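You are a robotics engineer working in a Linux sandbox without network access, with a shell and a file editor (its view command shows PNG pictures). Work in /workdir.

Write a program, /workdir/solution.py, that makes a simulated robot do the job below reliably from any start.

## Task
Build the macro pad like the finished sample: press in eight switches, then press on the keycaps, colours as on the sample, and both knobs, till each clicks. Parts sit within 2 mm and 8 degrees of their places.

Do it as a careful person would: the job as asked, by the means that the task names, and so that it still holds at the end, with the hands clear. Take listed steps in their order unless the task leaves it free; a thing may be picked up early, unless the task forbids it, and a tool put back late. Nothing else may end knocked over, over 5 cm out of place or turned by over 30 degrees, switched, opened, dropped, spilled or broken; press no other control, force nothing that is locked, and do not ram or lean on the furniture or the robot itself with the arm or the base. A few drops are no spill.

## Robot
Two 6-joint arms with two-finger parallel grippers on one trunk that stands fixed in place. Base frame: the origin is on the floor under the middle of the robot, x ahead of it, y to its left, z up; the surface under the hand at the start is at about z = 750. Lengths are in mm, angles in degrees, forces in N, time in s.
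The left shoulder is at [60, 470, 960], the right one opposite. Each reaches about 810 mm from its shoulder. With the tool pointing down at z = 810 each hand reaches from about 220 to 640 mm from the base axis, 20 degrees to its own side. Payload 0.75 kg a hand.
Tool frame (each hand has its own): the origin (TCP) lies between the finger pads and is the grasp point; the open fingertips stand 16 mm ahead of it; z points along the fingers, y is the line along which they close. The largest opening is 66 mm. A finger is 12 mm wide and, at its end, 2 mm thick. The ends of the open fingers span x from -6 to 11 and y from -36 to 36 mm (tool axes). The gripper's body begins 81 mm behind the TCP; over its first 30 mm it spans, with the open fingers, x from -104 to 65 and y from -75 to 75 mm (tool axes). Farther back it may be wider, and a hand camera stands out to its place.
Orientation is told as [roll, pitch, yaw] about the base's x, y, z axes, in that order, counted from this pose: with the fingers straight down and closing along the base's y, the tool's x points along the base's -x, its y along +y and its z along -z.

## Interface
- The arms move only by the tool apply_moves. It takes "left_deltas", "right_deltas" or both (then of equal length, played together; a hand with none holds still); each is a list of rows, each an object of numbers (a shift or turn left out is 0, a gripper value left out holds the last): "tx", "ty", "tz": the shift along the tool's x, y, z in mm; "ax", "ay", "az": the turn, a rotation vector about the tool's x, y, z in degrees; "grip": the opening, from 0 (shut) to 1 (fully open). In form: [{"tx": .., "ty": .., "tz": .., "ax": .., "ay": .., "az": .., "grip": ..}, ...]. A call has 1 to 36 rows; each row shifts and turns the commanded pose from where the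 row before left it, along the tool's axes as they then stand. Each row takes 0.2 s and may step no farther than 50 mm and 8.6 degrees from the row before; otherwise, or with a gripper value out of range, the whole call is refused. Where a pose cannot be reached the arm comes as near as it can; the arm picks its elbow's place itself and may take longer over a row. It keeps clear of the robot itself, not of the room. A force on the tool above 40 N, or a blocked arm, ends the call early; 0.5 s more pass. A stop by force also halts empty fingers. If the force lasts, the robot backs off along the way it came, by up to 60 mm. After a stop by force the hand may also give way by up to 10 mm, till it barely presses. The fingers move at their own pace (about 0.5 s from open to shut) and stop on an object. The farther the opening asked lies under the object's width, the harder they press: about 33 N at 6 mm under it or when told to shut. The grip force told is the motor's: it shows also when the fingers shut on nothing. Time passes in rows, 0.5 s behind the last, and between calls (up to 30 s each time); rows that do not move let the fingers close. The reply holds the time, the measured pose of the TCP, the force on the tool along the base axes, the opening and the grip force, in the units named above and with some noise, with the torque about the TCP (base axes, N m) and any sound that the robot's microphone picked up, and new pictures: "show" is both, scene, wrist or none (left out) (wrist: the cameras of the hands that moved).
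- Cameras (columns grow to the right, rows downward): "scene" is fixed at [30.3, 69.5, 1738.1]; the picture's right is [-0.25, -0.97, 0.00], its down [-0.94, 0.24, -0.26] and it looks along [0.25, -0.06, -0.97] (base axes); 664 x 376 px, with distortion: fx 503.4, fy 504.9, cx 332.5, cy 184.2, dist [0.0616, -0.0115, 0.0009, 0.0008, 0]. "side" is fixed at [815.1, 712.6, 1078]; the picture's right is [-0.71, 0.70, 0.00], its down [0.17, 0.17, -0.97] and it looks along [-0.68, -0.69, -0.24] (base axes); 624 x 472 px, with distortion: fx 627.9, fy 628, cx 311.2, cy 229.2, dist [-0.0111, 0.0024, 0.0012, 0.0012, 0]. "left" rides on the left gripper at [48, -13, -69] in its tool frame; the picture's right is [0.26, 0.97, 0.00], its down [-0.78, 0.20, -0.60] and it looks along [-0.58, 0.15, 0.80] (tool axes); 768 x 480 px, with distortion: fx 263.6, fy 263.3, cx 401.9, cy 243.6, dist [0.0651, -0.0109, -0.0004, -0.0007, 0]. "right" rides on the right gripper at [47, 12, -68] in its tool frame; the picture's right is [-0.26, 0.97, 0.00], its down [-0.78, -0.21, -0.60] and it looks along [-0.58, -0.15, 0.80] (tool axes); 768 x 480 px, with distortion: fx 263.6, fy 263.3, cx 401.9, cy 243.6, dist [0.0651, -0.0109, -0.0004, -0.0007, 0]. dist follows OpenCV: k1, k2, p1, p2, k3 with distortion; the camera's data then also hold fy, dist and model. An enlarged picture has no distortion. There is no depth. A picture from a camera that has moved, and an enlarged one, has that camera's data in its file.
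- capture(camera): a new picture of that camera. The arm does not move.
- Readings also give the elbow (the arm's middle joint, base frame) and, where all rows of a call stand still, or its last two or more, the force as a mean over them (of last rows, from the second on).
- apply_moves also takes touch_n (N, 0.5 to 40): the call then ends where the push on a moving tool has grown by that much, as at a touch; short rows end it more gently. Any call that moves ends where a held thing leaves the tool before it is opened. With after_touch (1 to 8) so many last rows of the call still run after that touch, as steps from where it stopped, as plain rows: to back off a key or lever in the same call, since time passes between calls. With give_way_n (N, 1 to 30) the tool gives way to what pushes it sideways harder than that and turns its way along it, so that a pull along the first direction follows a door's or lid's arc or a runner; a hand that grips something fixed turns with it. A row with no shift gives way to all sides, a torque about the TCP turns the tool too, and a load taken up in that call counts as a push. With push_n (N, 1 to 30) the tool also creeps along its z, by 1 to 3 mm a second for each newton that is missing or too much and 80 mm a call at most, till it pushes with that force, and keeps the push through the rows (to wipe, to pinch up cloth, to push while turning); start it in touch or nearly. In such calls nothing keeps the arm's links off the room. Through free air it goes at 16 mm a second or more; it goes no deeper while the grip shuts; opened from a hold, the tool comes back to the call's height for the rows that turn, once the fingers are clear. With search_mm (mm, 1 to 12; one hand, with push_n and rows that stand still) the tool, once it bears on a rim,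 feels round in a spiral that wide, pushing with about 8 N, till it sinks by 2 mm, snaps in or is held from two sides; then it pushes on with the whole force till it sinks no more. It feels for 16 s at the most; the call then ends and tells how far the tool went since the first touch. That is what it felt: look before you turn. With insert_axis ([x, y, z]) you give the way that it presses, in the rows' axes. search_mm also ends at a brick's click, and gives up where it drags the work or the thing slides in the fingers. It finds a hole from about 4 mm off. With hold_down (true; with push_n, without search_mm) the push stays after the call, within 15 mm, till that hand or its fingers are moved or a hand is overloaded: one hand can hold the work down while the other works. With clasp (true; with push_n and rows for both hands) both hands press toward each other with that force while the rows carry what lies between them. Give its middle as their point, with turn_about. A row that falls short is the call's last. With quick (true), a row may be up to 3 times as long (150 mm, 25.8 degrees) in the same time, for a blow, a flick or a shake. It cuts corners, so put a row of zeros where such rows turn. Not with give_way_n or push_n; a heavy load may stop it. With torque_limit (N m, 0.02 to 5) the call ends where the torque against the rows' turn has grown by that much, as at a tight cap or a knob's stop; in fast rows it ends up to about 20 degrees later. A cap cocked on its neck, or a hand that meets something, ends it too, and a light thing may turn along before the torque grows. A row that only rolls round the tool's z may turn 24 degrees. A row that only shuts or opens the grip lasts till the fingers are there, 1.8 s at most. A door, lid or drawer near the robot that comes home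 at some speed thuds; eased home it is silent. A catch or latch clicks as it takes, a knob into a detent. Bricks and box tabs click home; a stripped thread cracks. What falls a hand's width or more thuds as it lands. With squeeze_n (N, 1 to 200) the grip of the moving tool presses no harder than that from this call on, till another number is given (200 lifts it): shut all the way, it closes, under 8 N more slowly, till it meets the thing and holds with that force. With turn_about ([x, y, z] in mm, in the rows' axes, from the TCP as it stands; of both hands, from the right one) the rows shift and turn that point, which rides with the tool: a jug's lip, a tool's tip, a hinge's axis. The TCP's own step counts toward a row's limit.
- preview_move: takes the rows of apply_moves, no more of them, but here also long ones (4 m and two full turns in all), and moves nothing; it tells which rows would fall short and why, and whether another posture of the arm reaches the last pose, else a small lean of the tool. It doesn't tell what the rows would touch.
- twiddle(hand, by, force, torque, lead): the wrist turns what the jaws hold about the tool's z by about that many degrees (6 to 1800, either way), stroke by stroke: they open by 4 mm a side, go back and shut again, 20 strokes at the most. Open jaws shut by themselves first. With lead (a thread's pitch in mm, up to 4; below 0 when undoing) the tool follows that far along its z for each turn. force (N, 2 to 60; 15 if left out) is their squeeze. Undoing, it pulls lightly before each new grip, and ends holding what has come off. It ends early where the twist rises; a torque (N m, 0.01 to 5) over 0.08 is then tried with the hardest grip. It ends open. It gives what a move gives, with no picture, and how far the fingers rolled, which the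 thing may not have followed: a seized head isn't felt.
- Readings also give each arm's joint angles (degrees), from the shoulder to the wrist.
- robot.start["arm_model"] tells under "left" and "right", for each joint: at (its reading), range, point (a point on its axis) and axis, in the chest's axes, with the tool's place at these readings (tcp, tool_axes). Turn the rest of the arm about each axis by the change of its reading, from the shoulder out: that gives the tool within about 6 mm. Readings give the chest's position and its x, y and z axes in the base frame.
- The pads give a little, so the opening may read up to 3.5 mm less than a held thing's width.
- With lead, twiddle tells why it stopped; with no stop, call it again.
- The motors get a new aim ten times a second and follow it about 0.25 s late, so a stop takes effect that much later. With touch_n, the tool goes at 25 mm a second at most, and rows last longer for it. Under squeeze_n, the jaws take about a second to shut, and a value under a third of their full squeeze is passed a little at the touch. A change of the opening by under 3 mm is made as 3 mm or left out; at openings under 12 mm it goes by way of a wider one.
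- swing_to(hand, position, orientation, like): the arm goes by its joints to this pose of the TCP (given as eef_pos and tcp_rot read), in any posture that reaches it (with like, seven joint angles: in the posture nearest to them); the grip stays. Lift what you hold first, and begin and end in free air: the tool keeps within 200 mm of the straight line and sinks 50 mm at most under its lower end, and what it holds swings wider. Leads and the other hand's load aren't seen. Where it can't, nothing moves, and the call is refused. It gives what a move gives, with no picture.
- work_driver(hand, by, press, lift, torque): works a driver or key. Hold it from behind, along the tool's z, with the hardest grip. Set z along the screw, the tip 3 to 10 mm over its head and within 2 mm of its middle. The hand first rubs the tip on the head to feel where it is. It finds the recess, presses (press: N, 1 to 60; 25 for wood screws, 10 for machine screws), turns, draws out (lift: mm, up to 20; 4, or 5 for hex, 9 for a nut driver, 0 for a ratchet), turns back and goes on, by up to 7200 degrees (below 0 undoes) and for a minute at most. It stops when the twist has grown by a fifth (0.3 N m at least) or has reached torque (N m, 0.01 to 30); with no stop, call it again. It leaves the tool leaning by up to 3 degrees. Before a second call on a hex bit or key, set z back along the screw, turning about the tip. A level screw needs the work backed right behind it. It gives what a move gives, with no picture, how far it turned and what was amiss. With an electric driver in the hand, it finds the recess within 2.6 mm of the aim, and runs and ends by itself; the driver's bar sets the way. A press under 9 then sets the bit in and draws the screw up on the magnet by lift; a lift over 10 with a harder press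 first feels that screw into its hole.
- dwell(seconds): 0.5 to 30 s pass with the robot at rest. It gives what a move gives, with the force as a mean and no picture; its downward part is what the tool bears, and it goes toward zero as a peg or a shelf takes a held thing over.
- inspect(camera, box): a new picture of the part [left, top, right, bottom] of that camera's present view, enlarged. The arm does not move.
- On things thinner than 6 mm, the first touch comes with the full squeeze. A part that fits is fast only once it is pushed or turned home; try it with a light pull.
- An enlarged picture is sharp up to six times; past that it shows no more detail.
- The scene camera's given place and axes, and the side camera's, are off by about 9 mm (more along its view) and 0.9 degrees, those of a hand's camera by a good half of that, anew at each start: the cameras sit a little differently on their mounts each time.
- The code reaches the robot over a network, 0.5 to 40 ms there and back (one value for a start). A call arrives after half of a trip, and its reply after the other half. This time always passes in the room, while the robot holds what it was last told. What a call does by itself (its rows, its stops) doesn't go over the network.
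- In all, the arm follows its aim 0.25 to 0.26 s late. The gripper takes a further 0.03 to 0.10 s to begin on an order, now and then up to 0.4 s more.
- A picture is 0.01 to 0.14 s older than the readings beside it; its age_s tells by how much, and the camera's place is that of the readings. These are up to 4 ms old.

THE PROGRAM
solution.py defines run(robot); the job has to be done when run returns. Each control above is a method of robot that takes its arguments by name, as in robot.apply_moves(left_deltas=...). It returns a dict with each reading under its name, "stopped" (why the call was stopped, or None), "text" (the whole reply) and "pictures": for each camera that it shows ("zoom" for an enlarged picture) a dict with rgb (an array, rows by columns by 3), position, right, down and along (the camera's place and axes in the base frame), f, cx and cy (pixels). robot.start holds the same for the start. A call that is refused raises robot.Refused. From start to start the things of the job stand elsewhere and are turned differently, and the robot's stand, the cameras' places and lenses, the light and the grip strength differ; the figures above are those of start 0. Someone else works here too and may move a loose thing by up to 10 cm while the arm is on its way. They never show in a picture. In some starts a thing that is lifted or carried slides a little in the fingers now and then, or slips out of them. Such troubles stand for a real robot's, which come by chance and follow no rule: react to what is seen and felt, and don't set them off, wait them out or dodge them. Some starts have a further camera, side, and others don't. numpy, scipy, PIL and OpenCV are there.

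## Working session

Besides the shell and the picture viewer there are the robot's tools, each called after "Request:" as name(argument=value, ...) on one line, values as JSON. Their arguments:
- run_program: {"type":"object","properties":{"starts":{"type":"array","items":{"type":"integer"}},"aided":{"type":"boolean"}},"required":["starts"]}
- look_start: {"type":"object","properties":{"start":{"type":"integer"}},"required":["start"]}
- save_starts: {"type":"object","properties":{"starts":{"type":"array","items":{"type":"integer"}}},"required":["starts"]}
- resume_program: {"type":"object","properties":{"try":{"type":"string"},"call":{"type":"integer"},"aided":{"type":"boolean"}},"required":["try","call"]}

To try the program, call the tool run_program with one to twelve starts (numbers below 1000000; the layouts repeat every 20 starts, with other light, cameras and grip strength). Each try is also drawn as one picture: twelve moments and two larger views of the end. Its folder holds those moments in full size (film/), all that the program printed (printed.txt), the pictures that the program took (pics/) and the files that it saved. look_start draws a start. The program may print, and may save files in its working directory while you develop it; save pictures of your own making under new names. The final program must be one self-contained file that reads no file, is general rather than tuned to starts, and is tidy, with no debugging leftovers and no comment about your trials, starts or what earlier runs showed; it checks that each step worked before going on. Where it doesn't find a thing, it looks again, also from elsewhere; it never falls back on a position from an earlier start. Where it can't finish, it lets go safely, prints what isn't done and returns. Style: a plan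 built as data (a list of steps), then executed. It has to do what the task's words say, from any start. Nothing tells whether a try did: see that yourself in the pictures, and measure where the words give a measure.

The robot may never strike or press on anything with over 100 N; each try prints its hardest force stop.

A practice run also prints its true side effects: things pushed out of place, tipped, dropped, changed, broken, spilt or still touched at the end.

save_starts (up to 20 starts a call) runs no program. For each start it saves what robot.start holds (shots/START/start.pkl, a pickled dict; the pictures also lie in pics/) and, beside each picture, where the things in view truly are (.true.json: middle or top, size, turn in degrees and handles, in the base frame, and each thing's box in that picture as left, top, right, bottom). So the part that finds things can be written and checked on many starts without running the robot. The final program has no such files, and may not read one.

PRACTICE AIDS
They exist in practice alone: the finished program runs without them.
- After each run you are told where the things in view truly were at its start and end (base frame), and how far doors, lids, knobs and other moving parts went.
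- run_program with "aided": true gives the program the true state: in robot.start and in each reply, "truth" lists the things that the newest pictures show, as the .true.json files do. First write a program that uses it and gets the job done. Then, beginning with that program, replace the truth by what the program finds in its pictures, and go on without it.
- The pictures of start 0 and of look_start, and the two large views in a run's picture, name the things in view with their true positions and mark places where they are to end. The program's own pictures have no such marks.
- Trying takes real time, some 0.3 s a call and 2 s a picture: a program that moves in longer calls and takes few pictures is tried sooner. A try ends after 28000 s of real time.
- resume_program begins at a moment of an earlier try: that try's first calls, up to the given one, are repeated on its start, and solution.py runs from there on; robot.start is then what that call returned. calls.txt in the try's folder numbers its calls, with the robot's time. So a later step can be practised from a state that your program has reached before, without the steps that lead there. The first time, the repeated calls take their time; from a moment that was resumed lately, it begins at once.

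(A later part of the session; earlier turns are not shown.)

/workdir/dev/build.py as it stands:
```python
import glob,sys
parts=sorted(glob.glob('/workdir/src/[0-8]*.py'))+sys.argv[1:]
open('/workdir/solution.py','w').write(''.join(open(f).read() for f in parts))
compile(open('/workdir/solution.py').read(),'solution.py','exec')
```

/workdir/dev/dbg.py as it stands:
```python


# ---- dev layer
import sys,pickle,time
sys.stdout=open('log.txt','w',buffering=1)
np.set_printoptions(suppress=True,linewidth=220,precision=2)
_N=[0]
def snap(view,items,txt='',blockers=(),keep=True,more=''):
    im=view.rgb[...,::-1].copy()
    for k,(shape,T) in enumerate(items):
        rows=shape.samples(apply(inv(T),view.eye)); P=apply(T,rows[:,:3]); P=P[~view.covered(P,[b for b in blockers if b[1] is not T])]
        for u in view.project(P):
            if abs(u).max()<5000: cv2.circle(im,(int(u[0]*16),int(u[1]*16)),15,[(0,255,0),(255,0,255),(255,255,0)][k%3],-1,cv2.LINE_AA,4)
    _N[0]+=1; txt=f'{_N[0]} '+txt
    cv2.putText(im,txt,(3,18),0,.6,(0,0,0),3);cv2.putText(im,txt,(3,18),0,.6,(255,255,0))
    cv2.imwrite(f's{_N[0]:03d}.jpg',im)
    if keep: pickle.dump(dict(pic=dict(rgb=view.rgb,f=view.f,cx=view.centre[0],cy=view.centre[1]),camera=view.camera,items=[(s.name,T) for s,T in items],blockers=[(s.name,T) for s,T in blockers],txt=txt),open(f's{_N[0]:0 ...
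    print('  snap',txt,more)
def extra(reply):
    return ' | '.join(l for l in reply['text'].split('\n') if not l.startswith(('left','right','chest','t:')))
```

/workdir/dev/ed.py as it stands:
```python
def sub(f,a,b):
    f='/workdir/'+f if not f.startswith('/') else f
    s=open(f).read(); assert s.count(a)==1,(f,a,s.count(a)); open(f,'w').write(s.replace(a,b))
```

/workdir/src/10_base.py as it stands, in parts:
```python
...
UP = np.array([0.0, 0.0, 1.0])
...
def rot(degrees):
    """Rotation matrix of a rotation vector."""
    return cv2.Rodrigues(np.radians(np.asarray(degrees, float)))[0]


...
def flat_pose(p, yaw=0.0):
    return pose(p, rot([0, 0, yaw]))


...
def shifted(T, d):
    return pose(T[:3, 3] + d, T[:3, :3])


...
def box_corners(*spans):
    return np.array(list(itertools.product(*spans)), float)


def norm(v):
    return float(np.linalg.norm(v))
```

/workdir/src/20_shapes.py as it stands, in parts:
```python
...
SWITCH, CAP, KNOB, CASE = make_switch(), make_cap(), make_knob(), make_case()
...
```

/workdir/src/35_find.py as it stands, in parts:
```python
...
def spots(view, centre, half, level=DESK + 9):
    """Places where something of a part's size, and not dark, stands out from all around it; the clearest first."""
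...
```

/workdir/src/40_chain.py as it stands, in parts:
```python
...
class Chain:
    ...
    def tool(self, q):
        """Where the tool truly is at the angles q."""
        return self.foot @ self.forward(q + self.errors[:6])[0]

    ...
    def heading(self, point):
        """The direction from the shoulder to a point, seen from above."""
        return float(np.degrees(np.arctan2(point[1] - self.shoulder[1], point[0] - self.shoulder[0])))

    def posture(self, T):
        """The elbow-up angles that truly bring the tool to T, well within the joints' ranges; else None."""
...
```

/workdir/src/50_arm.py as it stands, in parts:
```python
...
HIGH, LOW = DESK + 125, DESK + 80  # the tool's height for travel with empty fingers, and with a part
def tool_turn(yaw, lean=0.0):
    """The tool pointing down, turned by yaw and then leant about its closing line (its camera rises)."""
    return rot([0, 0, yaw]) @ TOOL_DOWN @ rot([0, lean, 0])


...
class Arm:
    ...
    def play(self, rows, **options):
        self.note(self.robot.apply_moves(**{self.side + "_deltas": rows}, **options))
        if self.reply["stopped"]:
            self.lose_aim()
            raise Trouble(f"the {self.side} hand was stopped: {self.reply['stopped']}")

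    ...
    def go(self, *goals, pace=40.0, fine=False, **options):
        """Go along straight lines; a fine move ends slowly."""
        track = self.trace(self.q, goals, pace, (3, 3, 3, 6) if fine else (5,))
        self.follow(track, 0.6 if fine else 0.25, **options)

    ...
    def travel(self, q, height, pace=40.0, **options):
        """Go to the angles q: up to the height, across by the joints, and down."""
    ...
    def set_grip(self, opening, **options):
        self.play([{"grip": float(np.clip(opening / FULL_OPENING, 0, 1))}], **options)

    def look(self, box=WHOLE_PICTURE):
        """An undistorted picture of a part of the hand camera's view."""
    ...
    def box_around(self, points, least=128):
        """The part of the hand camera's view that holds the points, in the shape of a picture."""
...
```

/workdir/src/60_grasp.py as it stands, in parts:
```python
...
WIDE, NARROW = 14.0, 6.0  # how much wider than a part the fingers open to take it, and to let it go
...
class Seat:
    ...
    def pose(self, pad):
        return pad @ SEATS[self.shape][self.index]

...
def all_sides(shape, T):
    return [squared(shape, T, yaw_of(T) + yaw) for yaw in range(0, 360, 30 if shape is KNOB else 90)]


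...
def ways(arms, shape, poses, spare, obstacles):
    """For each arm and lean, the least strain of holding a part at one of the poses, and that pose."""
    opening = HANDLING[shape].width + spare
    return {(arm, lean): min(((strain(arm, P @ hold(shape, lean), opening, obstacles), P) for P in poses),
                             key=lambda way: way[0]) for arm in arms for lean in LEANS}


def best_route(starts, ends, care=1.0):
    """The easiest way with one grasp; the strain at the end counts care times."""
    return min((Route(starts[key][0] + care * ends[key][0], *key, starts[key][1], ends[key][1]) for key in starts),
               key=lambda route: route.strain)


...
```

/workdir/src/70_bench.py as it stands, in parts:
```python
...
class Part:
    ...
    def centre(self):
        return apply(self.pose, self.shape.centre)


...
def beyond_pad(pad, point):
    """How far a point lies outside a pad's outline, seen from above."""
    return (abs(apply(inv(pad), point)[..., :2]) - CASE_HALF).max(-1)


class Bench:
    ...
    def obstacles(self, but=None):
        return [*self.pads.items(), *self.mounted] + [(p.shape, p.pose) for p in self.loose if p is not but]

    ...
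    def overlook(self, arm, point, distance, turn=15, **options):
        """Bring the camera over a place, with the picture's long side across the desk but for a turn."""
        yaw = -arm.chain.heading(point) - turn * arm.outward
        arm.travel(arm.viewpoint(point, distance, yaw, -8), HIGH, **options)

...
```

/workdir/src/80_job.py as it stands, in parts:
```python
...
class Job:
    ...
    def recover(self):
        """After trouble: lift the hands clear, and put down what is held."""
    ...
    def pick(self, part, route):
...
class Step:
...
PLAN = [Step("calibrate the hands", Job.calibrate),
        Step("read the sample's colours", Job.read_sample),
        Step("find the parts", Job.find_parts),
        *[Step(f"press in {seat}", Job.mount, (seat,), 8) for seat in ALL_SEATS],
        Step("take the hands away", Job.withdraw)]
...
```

```bash
cd /workdir; cp dev/ed.py /tmp/; python3 /tmp/e1.py && echo edited; grep -v "snap \|scan\|^    [a-z]\|     F" runs/023_start0/log.txt | awk '/PICK cap/{p=1} p' | cut -c1-170 | head -120
```

```text
edited
PICK cap [267.4  45.4 750.4] yaw -6 tilt 1 by left lean 0 yaw -6 strain 0.0 t 1052.1 call 933
   held 16.1 [1.4 0.  0.3]
INSERT cap 1 t 1061.2
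     lined miss [ 0.05 -0.54] h 2.8 tries 3.1 stretch 452 tilt 1
   !! 1075.6 ['heard: snap'] None
PICK cap [296.7 238.7 750.3] yaw 11 tilt 1 by left lean 0 yaw -79 strain 0.0 t 1078.9 call 954
   held 16.1 [1.  0.  0.6]
INSERT cap 2 t 1087.3
     lined miss [-0.27  0.21] h 1.2 tries 0.0 stretch 460 tilt 4
   !! 1096.3 ['heard: snap'] None
PICK cap [363.4 215.1 751.3] yaw 19 tilt 1 by left lean 0 yaw -71 strain 0.0 t 1099.3 call 975
   held 16.4 [-0.7  0.  -0.7]
INSERT cap 3 t 1107.4
     lined miss [-0.33  0.43] h 3.0 tries 5.1 stretch 478 tilt 2
   !! 1123.9 ['heard: snap'] None
PICK cap [321.2 138.8 750.8] yaw 7 tilt 1 by left lean 0 yaw 7 strain 0.0 t 1126.9 call 1000
   held 16.4 [ 0.9  0.  -1.2]
INSERT cap 4 t 1135.5
     lined miss [-0.3  -0.43] h 4.8 tries 4.1 stretch 499 tilt 3
   !! 1152.0 ['heard: snap'] None
spots [(0.1, [276.0, -23.0]), (0.4, [270.0, 30.0]), (4.0, [325.0, -51.0]), (10.3, [279.0, -125.0]), (11.3, [332.0, -108.0])]
PICK cap [ 364.5 -158.5  751.7] yaw 6 tilt 1 by right lean 0 yaw 6 strain 0.0 t 1162.4 call 1025
   held 16.4 [ 0.7  0.  -1. ]
PUT [276. -23. 750.] yaw 0 tilt 0 t 1171.9
PICK cap [275.3 -24.2 754.8] yaw -0 tilt 0 by left lean 0 yaw -0 strain 0.0 t 1180.4 call 1041
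   held 16.1 [ 0.8  0.  -0.3]
INSERT cap 5 t 1193.3
     lined miss [-0.31  0.36] h 2.7 tries 2.1 stretch 480 tilt 1
   !! 1206.2 ['heard: snap'] None
spots [(0.0, [276.0, -19.0]), (0.5, [268.0, 41.0]), (4.1, [326.0, -55.0]), (9.9, [280.0, -123.0]), (11.4, [331.0, -109.0])]
PICK cap [298.9 -94.6 756.8] yaw 2 tilt 1 by right lean 0 yaw 3 strain 0.0 t 1216.5 call 1065
   held 16.4 [-0.4  0.  -0.3]
PUT [276. -19. 750.] yaw 0 tilt 0 t 1224.4
PICK cap [275.5 -19.8 755.1] yaw 0 tilt 0 by left lean 0 yaw 0 strain 0.0 t 1232.3 call 1079
   held 16.4 [ 0.4  0.  -0.8]
INSERT cap 6 t 1246.9
     lined miss [ 0.5  -0.06] h 5.0 tries 5.1 stretch 498 tilt 2
   !! 1265.0 ['heard: snap'] None
spots [(0.0, [275.0, -19.0]), (0.5, [268.0, 40.0]), (1.6, [324.0, 7.0]), (4.1, [326.0, -55.0]), (43.2, [445.0, 35.0])]
PICK cap [ 292.2 -225.1  751. ] yaw 29 tilt 1 by right lean 0 yaw 119 strain 0.0 t 1275.8 call 1108
   held 16.4 [-2.   0.  -0.9]
PUT [275. -19. 750.] yaw 0 tilt 0 t 1287.5
PICK cap [274.8 -19.  754.7] yaw -0 tilt 0 by left lean 0 yaw -0 strain 0.0 t 1298.0 call 1124
   held 16.4 [-0.3  0.  -0.5]
INSERT cap 7 t 1311.2
     lined miss [-0.04 -0.61] h 4.1 tries 5.1 stretch 509 tilt 1
   !! 1329.5 ['heard: snap'] None
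spots [(0.0, [275.0, -19.0]), (0.5, [271.0, 34.0]), (3.9, [325.0, -53.0]), (36.6, [444.0, 35.0])]
PICK cap [ 356.6 -202.5  752.1] yaw 33 tilt 1 by right lean 0 yaw 33 strain 0.0 t 1340.0 call 1151
   held 16.4 [1.2 0.  0.5]
PUT [275. -19. 750.] yaw 0 tilt 0 t 1348.1
PICK cap [275.3 -20.5 754.5] yaw 0 tilt 0 by left lean 0 yaw 0 strain 0.0 t 1356.6 call 1165
   held 16.4 [ 0.5  0.  -1.3]
INSERT cap 8 t 1369.4
     lined miss [-0.09  0.25] h 3.8 tries 0.0 stretch 525 tilt 2
   !! 1378.9 ['heard: snap'] None
PICK knob [250.5 162.4 750. ] yaw 0 tilt 0 by left lean 0 yaw -180 strain 0.0 t 1381.9 call 1184
   held 18.9 [-0.6  0.   0.3]
INSERT knob 1 t 1391.6
     lined miss [-0.46  0.26] h 1.8 tries 3.1 stretch 520 tilt 0
     lined miss [0.55 0.33] h 3.2 tries 5.1 stretch 519 tilt 1
     lined miss [0.25 0.38] h 4.4 tries 5.2 stretch 519 tilt 2
   !! 1437.4 ['heard: snap'] None
PICK knob [251.7 216.2 749.9] yaw 8 tilt 1 by left lean 0 yaw -172 strain 0.0 t 1440.3 call 1232
   held 18.9 [-0.3  0.  -0.6]
INSERT knob 2 t 1448.5
     lined miss [ 0.37 -0.46] h 3.3 tries 4.1 stretch 544 tilt 1
     lined miss [-0.3   0.01] h 3.4 tries 1.1 stretch 543 tilt 1
   !! 1474.8 ['heard: snap'] None
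The macro pad is built.
END t 1483.5 calls 1268 clicked 18
```

View /workdir/runs/023_start0/film.png

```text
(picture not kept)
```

```bash
cd /workdir; for s in 0 7 24; do echo == $s; awk '/INSERT cap 1|INSERT cap 2/{p=1} /PICK/{p=0} /INSERT knob/{p=1} p' runs/023_start$s/log.txt | grep -v snap\ [0-9] | cut -c1-75 | awk '/^     F/{printf "%s %s %s %s | ",$1,$3,$4,$5; next} {print}' ; tail -2 runs/023_start$s/log.txt; done; grep -h "^press in\|^find\|^calib.*:" runs/023_start*/log.txt | sort | uniq -c
```

```text
== 0
INSERT cap 1 t 1061.2
     lined miss [ 0.05 -0.54] h 2.8 tries 3.1 stretch 452 tilt 1
F0 [-0.13 -0.86 2.56] | F3 [ 0.01 -0.7 | F6 [ 0.26 -0.55 |    !! 1075.6 ['heard: snap'] None
F9 [ 0.4 -0.61 | INSERT cap 2 t 1087.3
     lined miss [-0.27  0.21] h 1.2 tries 0.0 stretch 460 tilt 4
F0 [-0.78 -0.2 3.51] | F3 [-0.73 -0.85 0.91] | F6 [-0.4 -0.92 0.19] | F9 [-0.22 -0.77 -0.23] |    !! 1096.3 ['heard: snap'] None
F12 [-0.19 -0.63 -1.32] | INSERT knob 1 t 1391.6
     lined miss [-0.46  0.26] h 1.8 tries 3.1 stretch 520 tilt 0
F0 [0.79 0.11 9.79] | F3 [0.92 0.29 9.69] | F6 [0.94 0.39 9.69] |      lined miss [0.55 0.33] h 3.2 tries 5.1 stretch 519 tilt 1
F0 [0.26 1.25 9.55] | F3 [0.38 1.33 9.55] | F6 [0.4 1.42 9.45] |      lined miss [0.25 0.38] h 4.4 tries 5.2 stretch 519 tilt 2
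F0 [-0.11 0.11 9.16] | F3 [-0.65 -1.4 6.09] | F6 [-2.18 -2.35 0.64] | F11 [-2.23 -2.35 -0.74] |    !! 1437.4 ['heard: snap'] None
F16 [-2.52 -2.44 -1.86] | INSERT knob 2 t 1448.5
     lined miss [ 0.37 -0.46] h 3.3 tries 4.1 stretch 544 tilt 1
F0 [ 0.8 0.47 | F3 [ 0.93 0.65 | F6 [0.96 0.63 9.92] |      lined miss [-0.3   0.01] h 3.4 tries 1.1 stretch 543 tilt 1
F0 [-0.66 -0.91 8.32] | F3 [-0.31 -2.15 5.57] | F6 [-1.23 -2.79 0.9 | F11 [-1.15 -2.81 -0.9 | F16 [-1.12 -2.83 -1.12] |    !! 1474.8 ['heard: snap'] None
F20 [-1.34 -2.79 -2.41] | The macro pad is built.
END t 1483.5 calls 1268 clicked 18
The macro pad is built.
END t 1483.5 calls 1268 clicked 18
== 7
INSERT cap 1 t 1696.7
     lined miss [ 0.84 -0.18] h 3.8 tries 6.1 stretch 500 tilt 1
F0 [-0.15 0.14 1.93] | F3 [-0.39 0. 0.82] | F6 [-0.36 -0. 0.53] |    !! 1715.7 ['heard: snap'] None
F9 [-0.37 -0.34 -0.68] | spots [(0.2, [286.0, 3.0]), (0.2, [287.0, 1.0]), (0.2, [287.0, 2.0]), (0.2,
INSERT cap 2 t 1757.6
     lined miss [-0.24  0.03] h 3.1 tries 1.0 stretch 517 tilt 4
F0 [ 0.32 -0.59 | F3 [ 0.42 -0.71 | F6 [ 0.55 -0.58 | F9 [ 0.55 -0.58 |    !! 1769.9 ['heard: snap'] None
F12 [ 0.45 -0.48 | INSERT knob 1 t 2067.4
     lined miss [-0.26  0.44] h 3.0 tries 5.1 stretch 566 tilt 8
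F0 [ 0.38 -0.01 | F3 [-0.07 -1.02 4.98] | F6 [-1.05 -1.95 0.38] | F11 [-0.95 -1.95 0.18] |    !! 2085.3 ['heard: snap'] None
F16 [-0.81 -1.92 -0.72] | INSERT knob 2 t 2100.0
     lined miss [-0.05 -0.45] h 4.0 tries 2.0 stretch 578 tilt 15
F0 [ 0.6 -0.39 | F3 [-0.2 -0.85 4.94] | F6 [-1.34 -1.42 1.04] | F11 [-1.22 -1.38 0.95] | F16 [-1.25 -1.39 0.75] | F20 [-0.95 -1.28 0.55] |    !! 2114.0 ['heard: snap'] None
F25 [-2.23 -2.18 -3.45] | The macro pad is built.
END t 2121.3 calls 1845 clicked 18
The macro pad is built.
END t 2121.3 calls 1845 clicked 18
== 24
INSERT cap 1 t 525.5
     lined miss [ 0.07 -0.39] h 3.7 tries 3.1 stretch 432 tilt 1
F0 [0.62 0.03 3.86] | F3 [ 0.36 -0.4 | F6 [ 0.46 -0.41 | F9 [ 0.36 -0.39 |    !! 540.0 ['heard: snap'] None
F12 [ 0.43 -0.79 | INSERT cap 2 t 555.5
     lined miss [-0.02  0.21] h 2.2 tries 5.1 stretch 447 tilt 1
F0 [-0.85 -1.01 2.25] | F3 [-0.85 -1.14 1.75] | F6 [-0.78 -0.72 0.54] | F9 [-0.91 -0.62 0.44] | F12 [-0.82 -0.95 -0.46] |    !! 573.8 ['heard: snap'] None
F16 [-0.5 -0.82 -1.47] | spots [(0.1, [299.0, -16.0]), (0.4, [267.0, -42.0]), (2.2, [306.0, 40.0]), 
INSERT knob 1 t 883.6
   !! 886.0 [] stopped in row 7 (left hand): the held thing left the tool; 
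press in knob 1: the left hand was stopped: stopped in row 7 (left hand): t
RECOVER t 886.0 call 728 [(array([380., 106., 828.]), 0.0), (array([ 269., 
INSERT knob 1 t 897.0
     lined miss [-0.51  0.2 ] h 1.4 tries 3.1 stretch 493 tilt 1
F0 [ 0.72 -0.04 | F3 [ 0.82 -0.16 | F6 [ 0.2 -0.87 | F11 [ 0.08 -0.74 |    !! 911.8 ['heard: snap'] None
F16 [ 0.22 -0.63 | scan [ 625 -270] 330 15 t 915.7 loose 0
scan [ 455 -270] 330 15 t 923.6 loose 0
scan [ 285 -270] 330 15 t 926.9 loose 0
scan [285   0] 330 15 t 931.6 loose 0
scan [455   0] 330 15 t 934.7 loose 0
scan [625   0] 330 15 t 938.0 loose 0
scan [625 270] 330 15 t 942.1 loose 0
scan [455 270] 330 15 t 950.0 loose 0
scan [285 270] 330 15 t 957.1 loose 0
scan [285 540] 330 15 t 960.4 loose 0
scan [455 540] 330 15 t 963.8 loose 0
scan [625 540] 330 15 t 965.6 loose 0
scan [294. 111. 759.] 180 -15 t 969.0 loose 0
scan [548.  79. 760.] 180 -15 t 976.1 loose 0
scan [ 530. -386.  760.] 180 -15 t 979.3 loose 0
scan [ 424. -124.  761.] 180 -15 t 986.7 loose 0
scan [ 580 -400] 300 -20 t 991.4 loose 0
scan [ 410 -400] 300 -20 t 995.9 loose 0
scan [ 240 -400] 300 -20 t 1000.9 loose 0
scan [ 240 -130] 300 -20 t 1003.8 loose 0
scan [ 410 -130] 300 -20 t 1006.2 loose 0
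scan [ 580 -130] 300 -20 t 1009.3 loose 0
scan [580 140] 300 -20 t 1012.3 loose 0
scan [410 140] 300 -20 t 1020.9 loose 0
scan [240 140] 300 -20 t 1027.8 loose 0
scan [240 410] 300 -20 t 1031.6 loose 0
scan [410 410] 300 -20 t 1034.8 loose 0
scan [580 410] 300 -20 t 1037.2 loose 0
scan [294. 111. 757.] 180 20 t 1040.7 loose 0
scan [601. 292. 764.] 180 20 t 1053.3 loose 0
scan [ 710 -200] 300 50 t 1057.0 loose 0
scan [ 540 -200] 300 50 t 1068.8 loose 0
scan [ 370 -200] 300 50 t 1076.4 loose 0
scan [370  70] 300 50 t 1080.7 loose 0
scan [540  70] 300 50 t 1087.4 loose 0
scan [710  70] 300 50 t 1089.4 loose 0
scan [710 340] 300 50 t 1094.4 loose 0
scan [540 340] 300 50 t 1099.7 loose 0
scan [370 340] 300 50 t 1106.4 loose 0
scan [370 610] 300 50 t 1115.5 loose 0
scan [540 610] 300 50 t 1118.8 loose 0
scan [710 610] 300 50 t 1120.6 loose 0
scan [293. 111. 758.] 180 -50 t 1131.8 loose 0
scan [601. 292. 764.] 180 -50 t 1142.2 loose 0
scan [ 776. -166.  760.] 180 -50 t 1146.5 loose 0
scan [630. 667. 758.] 180 -50 t 1153.7 loose 0
press in knob 2: no part was found for knob 2
RECOVER t 1157.0 call 1018 [(array([613., 663., 865.]), 66.0), (array([ 270
scan [ 625 -270] 330 15 t 1157.0 loose 0
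scan [ 455 -270] 330 15 t 1171.0 loose 0
scan [ 285 -270] 330 15 t 1175.5 loose 0
scan [285   0] 330 15 t 1180.9 loose 0
scan [455   0] 330 15 t 1183.9 loose 0
scan [625   0] 330 15 t 1187.3 loose 0
scan [625 270] 330 15 t 1191.8 loose 0
scan [455 270] 330 15 t 1199.8 loose 0
scan [285 270] 330 15 t 1207.0 loose 0
INSERT knob 2 t 1775.1
     lined miss [-0.37 -0.06] h 1.4 tries 1.0 stretch 528 tilt 4
F0 [ 0.46 -0.03 | F3 [ 0.46 -0.03 | F6 [ 0.46 -0.03 |      lined miss [-0.19  0.29] h 2.9 tries 3.1 stretch 529 tilt 4
F0 [ 1.18 1.16 | F3 [ 1.19 1.26 | F6 [ 1.19 1.26 |      lined miss [-0.15  0.45] h 3.1 tries 3.1 stretch 529 tilt 5
F0 [ 0.54 1.36 | F3 [ 0.65 1.48 | F6 [ 0.61 1.47 |      lined miss [0.06 0.21] h 2.7 tries 2.1 stretch 528 tilt 4
F0 [ 0.61 0.75 | F3 [ 0.62 0.89 | F6 [ 0.63 0.99 |      lined miss [ 0.56 -0.1 ] h 3.7 tries 4.1 stretch 529 tilt 5
F0 [ 0.95 0.96 | F3 [ 0.95 1. | F6 [ 0.95 1. | press in knob 2: the part doesn't go into knob 2
RECOVER t 1834.0 call 1709 [(array([439., 117., 809.]), 18.8), (array([ 270
PUT [293.7 111.6 750. ] yaw 16 tilt 2 t 1834.9
F2 [292.96 114.75 749.61] | INSERT knob 2 t 1850.0
     lined miss [-0.15 -0.09] h 3.5 tries 2.1 stretch 528 tilt 4
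F0 [ 0.67 0.29 | F3 [ 0.67 0.29 | F6 [ 0.67 0.39 |      lined miss [-0.46  0.29] h 4.1 tries 3.0 stretch 527 tilt 4
F0 [ 0.41 0.16 | F3 [ 0.37 0.16 | F6 [ 0.38 0.26 |      lined miss [ 0.3  -0.39] h 2.1 tries 4.1 stretch 527 tilt 4
F0 [ 0.47 0.06 | F3 [ 0.43 0.05 | F6 [ 0.44 0.15 |      lined miss [-0.05 -0.15] h 4.0 tries 1.0 stretch 528 tilt 4
F0 [ 0.51 0.08 | F3 [ 0.52 0.18 | F6 [ 0.41 0.23 |      lined miss [0.35 0.01] h 3.4 tries 2.1 stretch 528 tilt 4
F0 [ 0.49 0.73 | F3 [ 0.46 0.72 | F6 [ 0.5 0.83 | press in knob 2: the part doesn't go into knob 2
RECOVER t 1908.2 call 1778 [(array([440., 117., 810.]), 18.7), (array([ 270
PUT [292.7 114.6 749.8] yaw 16 tilt 2 t 1909.1
F2 [289.49 117.52 749.48] | Not done: press in knob 2
END t 2147.8 calls 2043 clicked 17
      1 press in knob 1: the left hand was stopped: stopped in row 7 (left hand): the held thing left the tool; the commanded pose is now the measured one
      4 press in knob 2: no part was found for knob 2
      2 press in knob 2: the knob isn't where it was seen
      2 press in knob 2: the part doesn't go into knob 2
      3 press in switch 1: the part doesn't go into switch 1
     11 press in switch 2: the part doesn't go into switch 2
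      8 press in switch 3: the part doesn't go into switch 3
      3 press in switch 4: the part doesn't go into switch 4
      6 press in switch 5: the part doesn't go into switch 5
```

```bash
cd /workdir; grep -n "knob" runs/023_start24/log.txt | grep -v "^.*scan" | cut -c1-200 | head -70; cat dev/sm.py
```

```text
37:    knob [264.   54.4 749.7] yaw -2 tilt 0 m 0.19 
45:    knob [251.8 362.6 749.2] yaw 9 tilt 0 m 0.22 
435:PICK knob [264.   54.4 749.7] yaw -2 tilt 0 by left lean 0 yaw -62 strain 0.0 t 874.0 call 718
436:  snap 156 confirm knob 0.70 v1.00 [264.3  55.  749.2] yaw -4 tilt 0 moved [ 0.4  0.5 -0.5 -0.1  0.2 -1.9] t 877.5
437:  snap 157 pick knob 0.69 v1.00 [264.2  55.3 749.5] yaw -4 tilt 0 moved [-0.2  0.3  0.3  0.1  0.2 -0.3] t 879.7
438:  snap 158 pick knob 0.68 v1.00 [264.   55.  749.5] yaw -3 tilt 0 moved [-0.1 -0.3 -0.1 -0.2 -0.1  1.2] t 881.1
439:  snap 159 pick knob 0.70 v1.00 [264.2  54.8 749.6] yaw -4 tilt 0 moved [ 0.2 -0.2  0.2  0.  -0.1 -0.4] t 882.5
441:INSERT knob 1 t 883.6
443:press in knob 1: the left hand was stopped: stopped in row 7 (left hand): the held thing left the tool; the commanded pose is now the measured one
445:PICK knob [251.8 362.6 749.2] yaw 9 tilt 0 by left lean 0 yaw -141 strain 0.1 t 886.0 call 728
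446:  snap 160 confirm knob 0.76 v1.00 [251.4 362.  749.4] yaw 10 tilt 0 moved [-0.4 -0.5  0.2 -0.2 -0.1  0.7] t 891.1
447:  snap 161 pick knob 0.70 v1.00 [251.5 362.3 749.4] yaw 10 tilt 0 moved [ 0.1  0.3 -0.   0.1  0.  -0.1] t 893.2
448:  snap 162 pick knob 0.70 v1.00 [251.2 362.3 749.5] yaw 10 tilt 0 moved [-0.3 -0.1  0.1 -0.1 -0.   0.4] t 894.6
449:  snap 163 pick knob 0.70 v1.00 [251.2 362.2 749.5] yaw 11 tilt 0 moved [ 0.  -0.1 -0.  -0.1 -0.   1. ] t 896.0
451:INSERT knob 1 t 897.0
453:  snap 165 see_load knob 0.64 v0.79 [387.9 115.1 802.4] yaw -150 tilt 1 moved [-0.2 -0.8 -0.1 -0.  -0.1 -4.3] t 899.8
474:  snap 175 id knob 0.59 v1.00 [294. 111. 751.] 
477:  snap 177 id knob 0.28 v0.83 [530.  92. 757.] 
496:  snap 192 id knob 0.61 v1.00 [293. 113. 754.] 
512:  snap 204 id knob 0.56 v1.00 [294. 112. 749.] 
558:  snap 238 id knob 0.60 v1.00 [293. 112. 750.] 
576:  snap 252 id knob 0.52 v1.00 [294. 111. 750.] 
606:  snap 277 id knob 0.60 v1.00 [294. 111. 754.] 
655:  snap 317 id knob 0.54 v1.00 [294. 112. 747.] 
673:press in knob 2: no part was found for knob 2
676:  snap 332 id knob 0.25 v1.00 [ 614. -150.  751.] 
688:  snap 341 id knob 0.59 v1.00 [294. 111. 751.] 
710:  snap 358 id knob 0.64 v1.00 [293. 112. 752.] 
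711:PICK knob [293.  112.4 751.8] yaw -2 tilt 1 by left lean 0 yaw 28 strain 0.0 t 1210.1 call 1065
712:  snap 359 confirm knob 0.53 v1.00 [293.7 111.9 749.4] yaw 1 tilt 2 moved [ 0.7 -0.5 -2.4 -0.7 -2.   3.1] t 1213.7
713:press in knob 2: the knob isn't where it was seen
716:  snap 360 id knob 0.52 v1.00 [293. 112. 751.] 
718:  snap 361 id knob 0.58 v1.00 [293. 111. 750.] 
720:  snap 362 id knob 0.55 v1.00 [293. 111. 749.] 
722:  snap 363 id knob 0.61 v1.00 [293. 111. 750.] 
738:  snap 375 id knob 0.59 v1.00 [294. 111. 750.] 
741:  snap 377 id knob 0.29 v0.76 [529.  91. 758.] 
760:  snap 392 id knob 0.60 v1.00 [293. 113. 752.] 
777:  snap 405 id knob 0.56 v1.00 [294. 111. 750.] 
814:  snap 431 id knob 0.60 v1.00 [293. 112. 750.] 
832:  snap 445 id knob 0.52 v1.00 [294. 111. 749.] 
862:  snap 470 id knob 0.56 v1.00 [294. 111. 753.] 
874:  snap 480 id knob 0.50 v0.28 [626. -69. 756.] 
915:  snap 514 id knob 0.57 v1.00 [293. 112. 750.] 
927:press in knob 2: no part was found for knob 2
942:  snap 532 id knob 0.58 v1.00 [294. 111. 750.] 
966:  snap 551 id knob 0.53 v1.00 [294. 111. 747.] 
982:  snap 563 id knob 0.56 v1.00 [294. 112. 750.] 
1028:  snap 597 id knob 0.61 v1.00 [293. 112. 750.] 
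1046:  snap 611 id knob 0.49 v1.00 [294. 112. 746.] 
1076:  snap 636 id knob 0.58 v1.00 [294. 111. 754.] 
1127:  snap 678 id knob 0.57 v1.00 [293. 112. 751.] 
1145:press in knob 2: no part was found for knob 2
1152:  snap 696 id knob 0.11 v0.38 [ 505. -125.  755.] 
1160:  snap 702 id knob 0.59 v1.00 [294. 111. 750.] 
1183:  snap 720 id knob 0.64 v1.00 [293. 112. 752.] 
1184:PICK knob [293.1 112.5 751.7] yaw 16 tilt 2 by left lean 0 yaw 16 strain 0.0 t 1766.6 call 1649
1185:  snap 721 confirm knob 0.56 v1.00 [293.6 111.6 749.6] yaw 18 tilt 2 moved [ 0.5 -0.9 -2.1 -0.8 -2.1  1.6] t 1770.4
1186:  snap 722 pick knob 0.54 v1.00 [294.  111.3 749.6] yaw 16 tilt 2 moved [ 0.4 -0.3  0.   0.1 -0.2 -2. ] t 1772.7
1187:  snap 723 pick knob 0.52 v1.00 [293.7 111.6 750. ] yaw 16 tilt 2 moved [-0.3  0.3  0.4  0.  -0.1  0.1] t 1774.1
1189:INSERT knob 2 t 1775.1
1191:  snap 725 see_load knob 0.60 v0.75 [438.7 120.2 805.7] yaw 2 tilt 4 moved [ 0.3  0.2 -1.3 -2.9  3.1 -3.5] t 1777.1
1197:  snap 727 see_load knob 0.59 v0.75 [436.8 120.9 803.7] yaw 4 tilt 1 moved [-0.1  0.  -0.   0.  -0.2 -0.2] t 1786.0
1203:  snap 729 see_load knob 0.60 v0.75 [436.5 118.9 805.9] yaw 5 tilt 0 moved [-0.  -0.   0.  -0.  -0.1  0.2] t 1798.3
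1209:  snap 731 see_load knob 0.60 v0.75 [436.5 118.6 804.1] yaw 5 tilt 1 moved [ 0.   0.  -0.1 -0.   0.4  0.1] t 1810.6
1215:  snap 733 see_load knob 0.60 v0.74 [435.7 118.9 806.2] yaw 4 tilt 0 moved [ 0.1 -0.   0.1 -0.  -0.3 -0.3] t 1821.1
1220:press in knob 2: the part doesn't go into knob 2
1223:  snap 734 see_load knob 0.52 v0.77 [294.9 111.3 776.7] yaw 19 tilt 3 moved [0.1 0.1 0.1 1.1 2.8 3.2] t 1836.7
1224:  snap 735 see_load knob 0.52 v0.77 [294.9 111.3 776.8] yaw 18 tilt 3 moved [0.2 0.1 0.1 1.7 3.  2.5] t 1836.7
1226:PICK knob [293.  114.8 749.6] yaw 16 tilt 0 by left lean 0 yaw 16 strain 0.0 t 1843.1 call 1718
import sys,glob,cv2
sys.path.insert(0,'/workdir/dev')
from plot import grid
d,n,sc=sys.argv[1],int(sys.argv[2]),float(sys.argv[3])
d=glob.glob(f'/workdir/runs/{d}*')[0]
ids=[]
for a in sys.argv[4:]:
    ids+=list(range(int(a.split('-')[0]),int(a.split('-')[-1])+1))
ims=[cv2.imread(f'{d}/s{i:03d}.jpg') for i in ids]
cv2.imwrite('/workdir/dev/o.png',grid([cv2.resize(im,None,fx=sc,fy=sc,interpolation=cv2.INTER_AREA) for im in ims if im is not None],n))
```

```bash
cd /workdir; python3 dev/sm.py 023_start24 3 0.55 156 165 175 192 238 359 722 725 734
```

```text
(no output)
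```

View /workdir/dev/o.png

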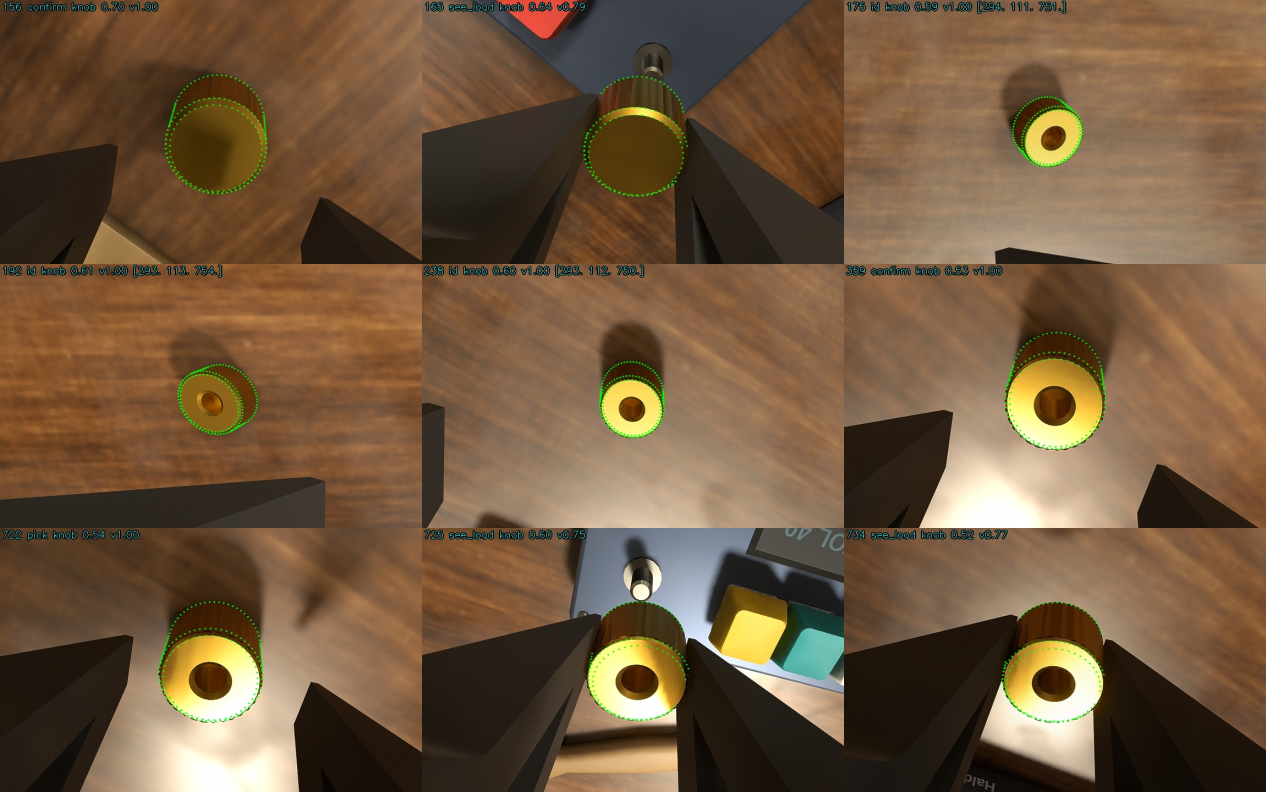

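```bash
cd /workdir; grep -h "press switch" runs/021_start*/log.txt runs/023_start*/log.txt | sed 's/.*press switch//; s/\[[0-9. ]*\] yaw//' | cut -c1-100 | head -70
```

```text
 0.71 v1.00  -80 tilt 1 moved [ 0.1 -0.1  1.   0.6  0.2  0.3] t 108.4
 0.29 v1.00  -73 tilt 4 moved [ 0.5 -0.5  4.4 -0.5 -3.3  7.4] t 141.3
 0.70 v1.00  -82 tilt 1 moved [ 0.1 -0.4  0.9  0.5  0.1 -0.2] t 110.9
 0.69 v1.00  -83 tilt 6 moved [ 0.1  0.1  2.6  5.9  1.3 -0.5] t 146.6
 0.68 v1.00  -82 tilt 1 moved [ 0.2  0.1  0.7  0.3 -0.5  0.3] t 179.2
 0.70 v1.00  -81 tilt 0 moved [-0.1 -0.   1.3 -0.1 -0.4  0.5] t 211.5
 0.70 v1.00  -82 tilt 0 moved [ 0.1  0.1  1.3 -0.1  0.1 -0. ] t 240.8
 0.65 v1.00  -82 tilt 5 moved [ 0.6 -0.2  2.8  1.7 -4.2 -0.4] t 276.2
 0.66 v1.00  -82 tilt 5 moved [ 0.5 -0.2  2.9  1.  -5.1  0. ] t 311.5
 0.68 v1.00  -81 tilt 1 moved [-0.6  0.2  0.3  0.8  0.5  0.1] t 352.3
 0.74 v1.00  -86 tilt 0 moved [-0.4  0.3  1.2 -0.3  0.   0.1] t 112.2
 0.74 v1.00  -86 tilt 0 moved [ 0.2 -0.5  0.7  0.2 -0.2  0.2] t 148.4
 0.72 v1.00  -86 tilt 0 moved [ 0.1 -0.   0.6  0.2 -0.2  0.3] t 186.1
 0.73 v1.00  -86 tilt 0 moved [-0.1  0.1  1.  -0.1 -0.2  0.3] t 224.8
 0.73 v1.00  -85 tilt 0 moved [ 0.2 -0.2  0.5  0.2  0.3  0.8] t 274.6
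 0.67 v1.00  -85 tilt 0 moved [-0.3  0.3  1.  -0.4  0.3  1. ] t 316.1
 0.72 v1.00  -85 tilt 5 moved [-0.1  0.4  2.2  5.1  0.3  0.3] t 358.5
 0.64 v1.00  -86 tilt 5 moved [-0.2  0.4  2.5  5.1  1.1 -0.8] t 414.6
 0.71 v1.00  -90 tilt 0 moved [ 0.2 -0.2  1.   0.5 -0.1  0.3] t 112.9
 0.71 v1.00  -90 tilt 0 moved [ 0.3 -0.3  0.8  0.4 -0.2 -0. ] t 139.4
 0.71 v1.00  -89 tilt 0 moved [ 0.3 -0.1  0.8  0.2 -0.4  0.5] t 168.3
 0.67 v1.00  -90 tilt 5 moved [ 0.6 -0.2  2.6  0.4 -5.6 -0.1] t 204.5
 0.74 v1.00  -90 tilt 0 moved [-0.2  0.3  1.2 -0.3  0.1  0. ] t 241.2
 0.71 v1.00  -90 tilt 0 moved [ 0.3 -0.2  0.7  0.1  0.1 -0. ] t 274.8
 0.74 v1.00  -90 tilt 0 moved [ 0.2  0.1  1.2 -0.2  0.2 -0.2] t 307.0
 0.67 v1.00  -90 tilt 0 moved [-0.4 -0.1  0.5  0.2  0.3 -0.1] t 380.1
 0.66 v1.00  -80 tilt 0 moved [ 0.2 -0.3  1.3  0.6  0.1  0.1] t 224.7
 0.71 v1.00  -80 tilt 0 moved [ 0.3 -0.3  0.6  0.4 -0.4 -0. ] t 300.0
 0.69 v1.00  -81 tilt 0 moved [ 0.2 -0.   0.8  0.2 -0.5  0. ] t 350.4
 0.70 v1.00  -80 tilt 1 moved [ 0.3 -0.2  0.7  0.5 -0.5  0.3] t 406.6
 0.69 v1.00  -80 tilt 0 moved [-0.2  0.1  1.4 -0.1  0.1 -0.1] t 898.0
 0.70 v1.00  -80 tilt 0 moved [ 0.2 -0.4  1.   0.7  0.2 -0.4] t 934.0
 0.70 v1.00  -80 tilt 0 moved [ 0.  -0.1  0.2  0.1  0.2 -0.4] t 1007.1
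 0.70 v1.00  -80 tilt 0 moved [-0.  -0.1 -0.3  0.2  0.7 -0.2] t 1038.6
 0.70 v1.00  -82 tilt 1 moved [ 0.2 -0.2  0.7  0.5 -0.1 -0.2] t 126.8
 0.71 v1.00  -82 tilt 0 moved [ 0.2 -0.2  0.6  0.2 -0.3  0.2] t 494.4
 0.73 v1.00  -86 tilt 0 moved [ 0.3 -0.2  0.6  0.3 -0.2  0. ] t 116.7
 0.69 v1.00  -86 tilt 5 moved [ 0.5 -0.4  2.5  0.7 -5.  -0.1] t 181.9
 0.73 v1.00  -86 tilt 0 moved [ 0.1  0.   0.9  0.2 -0.2  0. ] t 212.6
 0.74 v1.00  -85 tilt 0 moved [-0.6  0.5  0.5 -0.1 -0.2  0.9] t 264.2
 0.72 v1.00  -85 tilt 5 moved [0.3 0.  2.5 5.4 0.3 0.4] t 354.2
 0.67 v1.00  -86 tilt 0 moved [-0.4  0.6  0.  -0.4  0.3  0.1] t 386.9
 0.69 v1.00  -86 tilt 0 moved [-0.3  0.2  0.6  0.   0.2  0.2] t 420.3
 0.73 v1.00  -85 tilt 0 moved [-0.2  0.1  0.5  0.   0.1  0.4] t 471.5
 0.72 v1.00  -91 tilt 0 moved [-0.5 -0.   3.5  1.5  1.3  0.1] t 405.3
 0.72 v1.00  -90 tilt 0 moved [-0.3  0.2  1.7 -0.1  0.   0.4] t 997.2
 0.72 v1.00  -90 tilt 0 moved [ 0.1 -0.2  0.7  0.2 -0.4  0.2] t 1027.3
 0.72 v1.00  -91 tilt 0 moved [-0.2  0.1  1.4 -0.1 -0.3  0.4] t 1318.6
 0.73 v1.00  -91 tilt 0 moved [ 0.5 -0.3  2.7  0.8 -1.1 -0.1] t 1451.3
 0.69 v1.00  -91 tilt 0 moved [ 0.1 -0.1  0.8  0.2  0.2  0.1] t 1521.3
 0.74 v1.00  -91 tilt 0 moved [ 0.5  0.1  1.3 -0.2  0.2 -0.1] t 1580.3
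 0.66 v1.00  -91 tilt 0 moved [-0.2  0.   0.7  0.2  0.3  0.1] t 1679.4
```

```bash
cd /workdir; cat > dev/exp10.py <<'EOF'

def dropall(job):
    b=job.bench; L=b.arms[0]; rng=np.random.default_rng(int(L.q[0]*100)%1000)
    parts=[p for p in b.loose if p.centre[1]>20]
    parts=[p for p in parts if p.shape is KNOB]+[p for p in parts if p.shape is CAP][:4]+[p for p in parts if p.shape is SWITCH][:5]
    for k,part in enumerate(parts):
        try:
            starts=ways([L],part.shape,all_sides(part.shape,part.pose),WIDE,b.obstacles(part))
            job.pick(part,best_route(starts,starts))
            c=part.centre
            T=shifted(L.tool,(LOW-L.tool[2,3])*UP)
            T=pose(T[:3,3],T[:3,:3]@rot([0,rng.uniform(-1,1)*20+(45 if k%2 else -10),0]))
            L.go(shifted(L.tool,40*UP),T)
            job.load=None; L.set_grip(40); L.play([{}]*3)
            print('DROPPED',part.shape.name,c.round())
            b.overlook(L,np.r_[c[:2],760],200,15,grip=66)
            v=L.look(L.box_around(np.r_[c[:2],760]+box_corners((-75,75),(-110,110),(0,))))
            snap(v,[],'over '+part.shape.name)
            pts=[p for p,m in spots(v,np.r_[c[:2],760],(75,110)) if m>.1 and all(beyond_pad(pad,p)>0 for pad in b.pads.values()) and all(norm((p-o.centre)[:2])>13 for o in b.loose)]
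            pts=sorted(pts,key=lambda p:norm(p-c))[:1]
            for p in pts:
                snap(L.look(L.box_around(p+box_corners((-25,25),(-25,25),(0,)))),[],f'{part.shape.name} far {p.round()}')
                for yaw in (0,90):
                    try: L.travel(L.posture(pose(p+45*UP,tool_turn(L.chain.heading(p)+yaw))),830,grip=32)
                    except Unreachable: continue
                    snap(L.look(L.box_around(p+box_corners((-20,20),(-20,20),(-10,10)))),[],f'{part.shape.name} near {p.round()}',L.fingers)
                b.loose.append(Part(part.shape,flat_pose(p-part.shape.centre),part.colour,0))
        except Trouble as t: print('TROUBLE',t); job.recover()
PLAN[3:]=[Step('drop',dropall,(),1),PLAN[-1]]
EOF
python3 dev/build.py dev/dbg.py dev/trace.py dev/exp10.py && echo ok
```

```text
ok
```

Request:
run_program(starts=[0,2,7])

```text
start 0: the program ran to its end; ended at 259 s after 251 calls; force stops 0; side effects: none; picture: runs/024_start0/film.png
truly, at the start (base frame, mm): macro pad case middle [411.0, 113.0, 765.0], turned -81.0 degrees; key switch middle [257.0, 90.0, 758.0], turned 14.0 degrees; red blank keycap middle [359.0, -159.0, 755.0], turned 97.0 degrees; key switch middle [248.0, 283.0, 758.0], turned -62.0 degrees; white blank keycap middle [293.0, -94.0, 760.0], turned -177.0 degrees; key switch middle [467.0, 324.0, 758.0], turned 106.0 degrees; teal blank keycap middle [286.0, -225.0, 755.0], turned 29.0 degrees; key switch middle [494.0, 133.0, 758.0], turned 38.0 degrees; yellow blank keycap middle [290.0, 239.0, 755.0], turned 11.0 degrees; key switch middle [441.0, 219.0, 758.0], turned 11.0 degrees; teal blank keycap middle [260.0, 46.0, 755.0], turned 174.0 degrees; key switch middle [310.0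, 357.0, 758.0], turned 115.0 degrees; yellow blank keycap middle [351.0, -203.0, 755.0], turned -147.0 degrees; key switch middle [256.0, 432.0, 758.0], turned 20.0 degrees; white blank keycap middle [357.0, 214.0, 755.0], turned -72.0 degrees; key switch middle [226.0, 379.0, 758.0], turned 21.0 degrees
truly, at the end (base frame, mm): macro pad case middle [411.0, 113.0, 765.0], turned -81.0 degrees; key switch middle [257.0, 90.0, 758.0], turned 14.0 degrees; red blank keycap middle [359.0, -159.0, 755.0], turned 97.0 degrees; key switch middle [248.0, 283.0, 758.0], turned -62.0 degrees; white blank keycap middle [293.0, -94.0, 760.0], turned -177.0 degrees; key switch middle [467.0, 324.0, 758.0], turned 106.0 degrees; teal blank keycap middle [286.0, -225.0, 755.0], turned 29.0 degrees; key switch middle [494.0, 133.0, 758.0], turned 38.0 degrees; yellow blank keycap middle [290.0, 239.0, 755.0], turned 11.0 degrees; key switch middle [441.0, 219.0, 758.0], turned 11.0 degrees; teal blank keycap middle [273.0, 41.0, 755.0], turned -97.0 degrees; key switch middle [310.0, 357.0, 758.0], turned 115.0 degrees; yellow blank keycap middle [351.0, -203.0, 755.0], turned -147.0 degrees; key switch middle [256.0, 432.0, 758.0], turned 20.0 degrees; white blank keycap middle [357.0, 214.0, 755.0], turned -72.0 degrees; key switch middle [226.0, 379.0, 758.0], turned 21.0 degrees

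start 2: the program ran to its end; ended at 270 s after 247 calls; force stops 0; side effects: none; picture: runs/024_start2/film.png
truly, at the start (base frame, mm): macro pad case middle [398.0, 114.0, 765.0], turned -82.0 degrees; key switch middle [271.0, 119.0, 758.0], turned -91.0 degrees; red blank keycap middle [337.0, -197.0, 755.0], turned 46.0 degrees; key switch middle [484.0, 413.0, 758.0], turned 2.0 degrees; white blank keycap middle [298.0, 73.0, 755.0], turned -103.0 degrees; key switch middle [443.0, 420.0, 758.0], turned -126.0 degrees; teal blank keycap middle [262.0, -86.0, 760.0], turned 162.0 degrees; key switch middle [329.0, 460.0, 758.0], turned 166.0 degrees; yellow blank keycap middle [473.0, 252.0, 755.0], turned -42.0 degrees; key switch middle [310.0, 166.0, 758.0], turned 15.0 degrees; teal blank keycap middle [379.0, -137.0, 755.0], turned -136.0 degrees; key switch middle [231.0, 93.0, 758.0], turned 130.0 degrees; yellow blank keycap middle [236.0, 256.0, 755.0], turned -21.0 degrees; key switch middle [241.0, 159.0, 758.0], turned -90.0 degrees; white blank keycap middle [242.0, 0.0, 760.0], turned 120.0 degrees; key switch middle [502.0, 362.0, 758.0], turned 25.0 degrees
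truly, at the end (base frame, mm): macro pad case middle [398.0, 114.0, 765.0], turned -82.0 degrees; key switch middle [284.0, 119.0, 758.0], turned -90.0 degrees; red blank keycap middle [337.0, -197.0, 755.0], turned 46.0 degrees; key switch middle [484.0, 413.0, 758.0], turned 2.0 degrees; white blank keycap middle [375.0, 53.0, 773.0], turned -101.0 degrees; key switch middle [443.0, 404.0, 758.0], turned -125.0 degrees; teal blank keycap middle [262.0, -86.0, 760.0], turned 162.0 degrees; key switch middle [329.0, 460.0, 758.0], turned 166.0 degrees; yellow blank keycap middle [498.0, 283.0, 755.0], turned -40.0 degrees; key switch middle [310.0, 166.0, 758.0], turned 15.0 degrees; teal blank keycap middle [379.0, -137.0, 755.0], turned -136.0 degrees; key switch middle [231.0, 93.0, 758.0], turned 130.0 degrees; yellow blank keycap middle [244.0, 252.0, 755.0], turned 162.0 degrees; key switch middle [269.0, 161.0, 757.0], turned -90.0 degrees; white blank keycap middle [242.0, 0.0, 760.0], turned 120.0 degrees; key switch middle [502.0, 362.0, 758.0], turned 25.0 degrees

start 7: the program ran to its end; ended at 320 s after 315 calls; force stops 0; side effects: pad switch is still touched; picture: runs/024_start7/film.png
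truly, at the start (base frame, mm): macro pad case middle [395.0, 30.0, 765.0], turned -90.0 degrees; key switch middle [460.0, 195.0, 758.0], turned 132.0 degrees; red blank keycap middle [328.0, -318.0, 755.0], turned 178.0 degrees; key switch middle [489.0, -21.0, 758.0], turned 149.0 degrees; white blank keycap middle [317.0, -159.0, 760.0], turned 51.0 degrees; key switch middle [291.0, 375.0, 758.0], turned -132.0 degrees; teal blank keycap middle [305.0, 126.0, 755.0], turned -54.0 degrees; key switch middle [421.0, 119.0, 758.0], turned 87.0 degrees; yellow blank keycap middle [373.0, -240.0, 755.0], turned 155.0 degrees; key switch middle [480.0, 19.0, 758.0], turned 132.0 degrees; teal blank keycap middle [380.0, -286.0, 755.0], turned -123.0 degrees; key switch middle [316.0, 40.0, 758.0], turned -31.0 degrees; yellow blank keycap middle [240.0, -309.0, 755.0], turned -105.0 degrees; key switch middle [492.0, 273.0, 758.0], turned 7.0 degrees; white blank keycap middle [240.0, -23.0, 755.0], turned -11.0 degrees; key switch middle [230.0, 59.0, 758.0], turned -45.0 degrees
truly, at the end (base frame, mm): macro pad case middle [395.0, 30.0, 765.0], turned -90.0 degrees; key switch middle [453.0, 204.0, 758.0], turned 137.0 degrees; red blank keycap middle [328.0, -318.0, 755.0], turned 178.0 degrees; key switch middle [489.0, -21.0, 758.0], turned 149.0 degrees; white blank keycap middle [317.0, -159.0, 760.0], turned 51.0 degrees; key switch middle [291.0, 375.0, 758.0], turned -132.0 degrees; teal blank keycap middle [317.0, 142.0, 755.0], turned -72.0 degrees; key switch middle [399.0, 119.0, 758.0], turned 81.0 degrees; yellow blank keycap middle [373.0, -240.0, 755.0], turned 155.0 degrees; key switch middle [480.0, 19.0, 758.0], turned 132.0 degrees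; teal blank keycap middle [380.0, -286.0, 755.0], turned -123.0 degrees; key switch middle [316.0, 40.0, 758.0], turned -31.0 degrees; yellow blank keycap middle [240.0, -309.0, 755.0], turned -105.0 degrees; key switch middle [492.0, 273.0, 758.0], turned 7.0 degrees; white blank keycap middle [240.0, -23.0, 755.0], turned -11.0 degrees; key switch middle [89.0, -90.0, 148.0], turned -94.0 degrees
```

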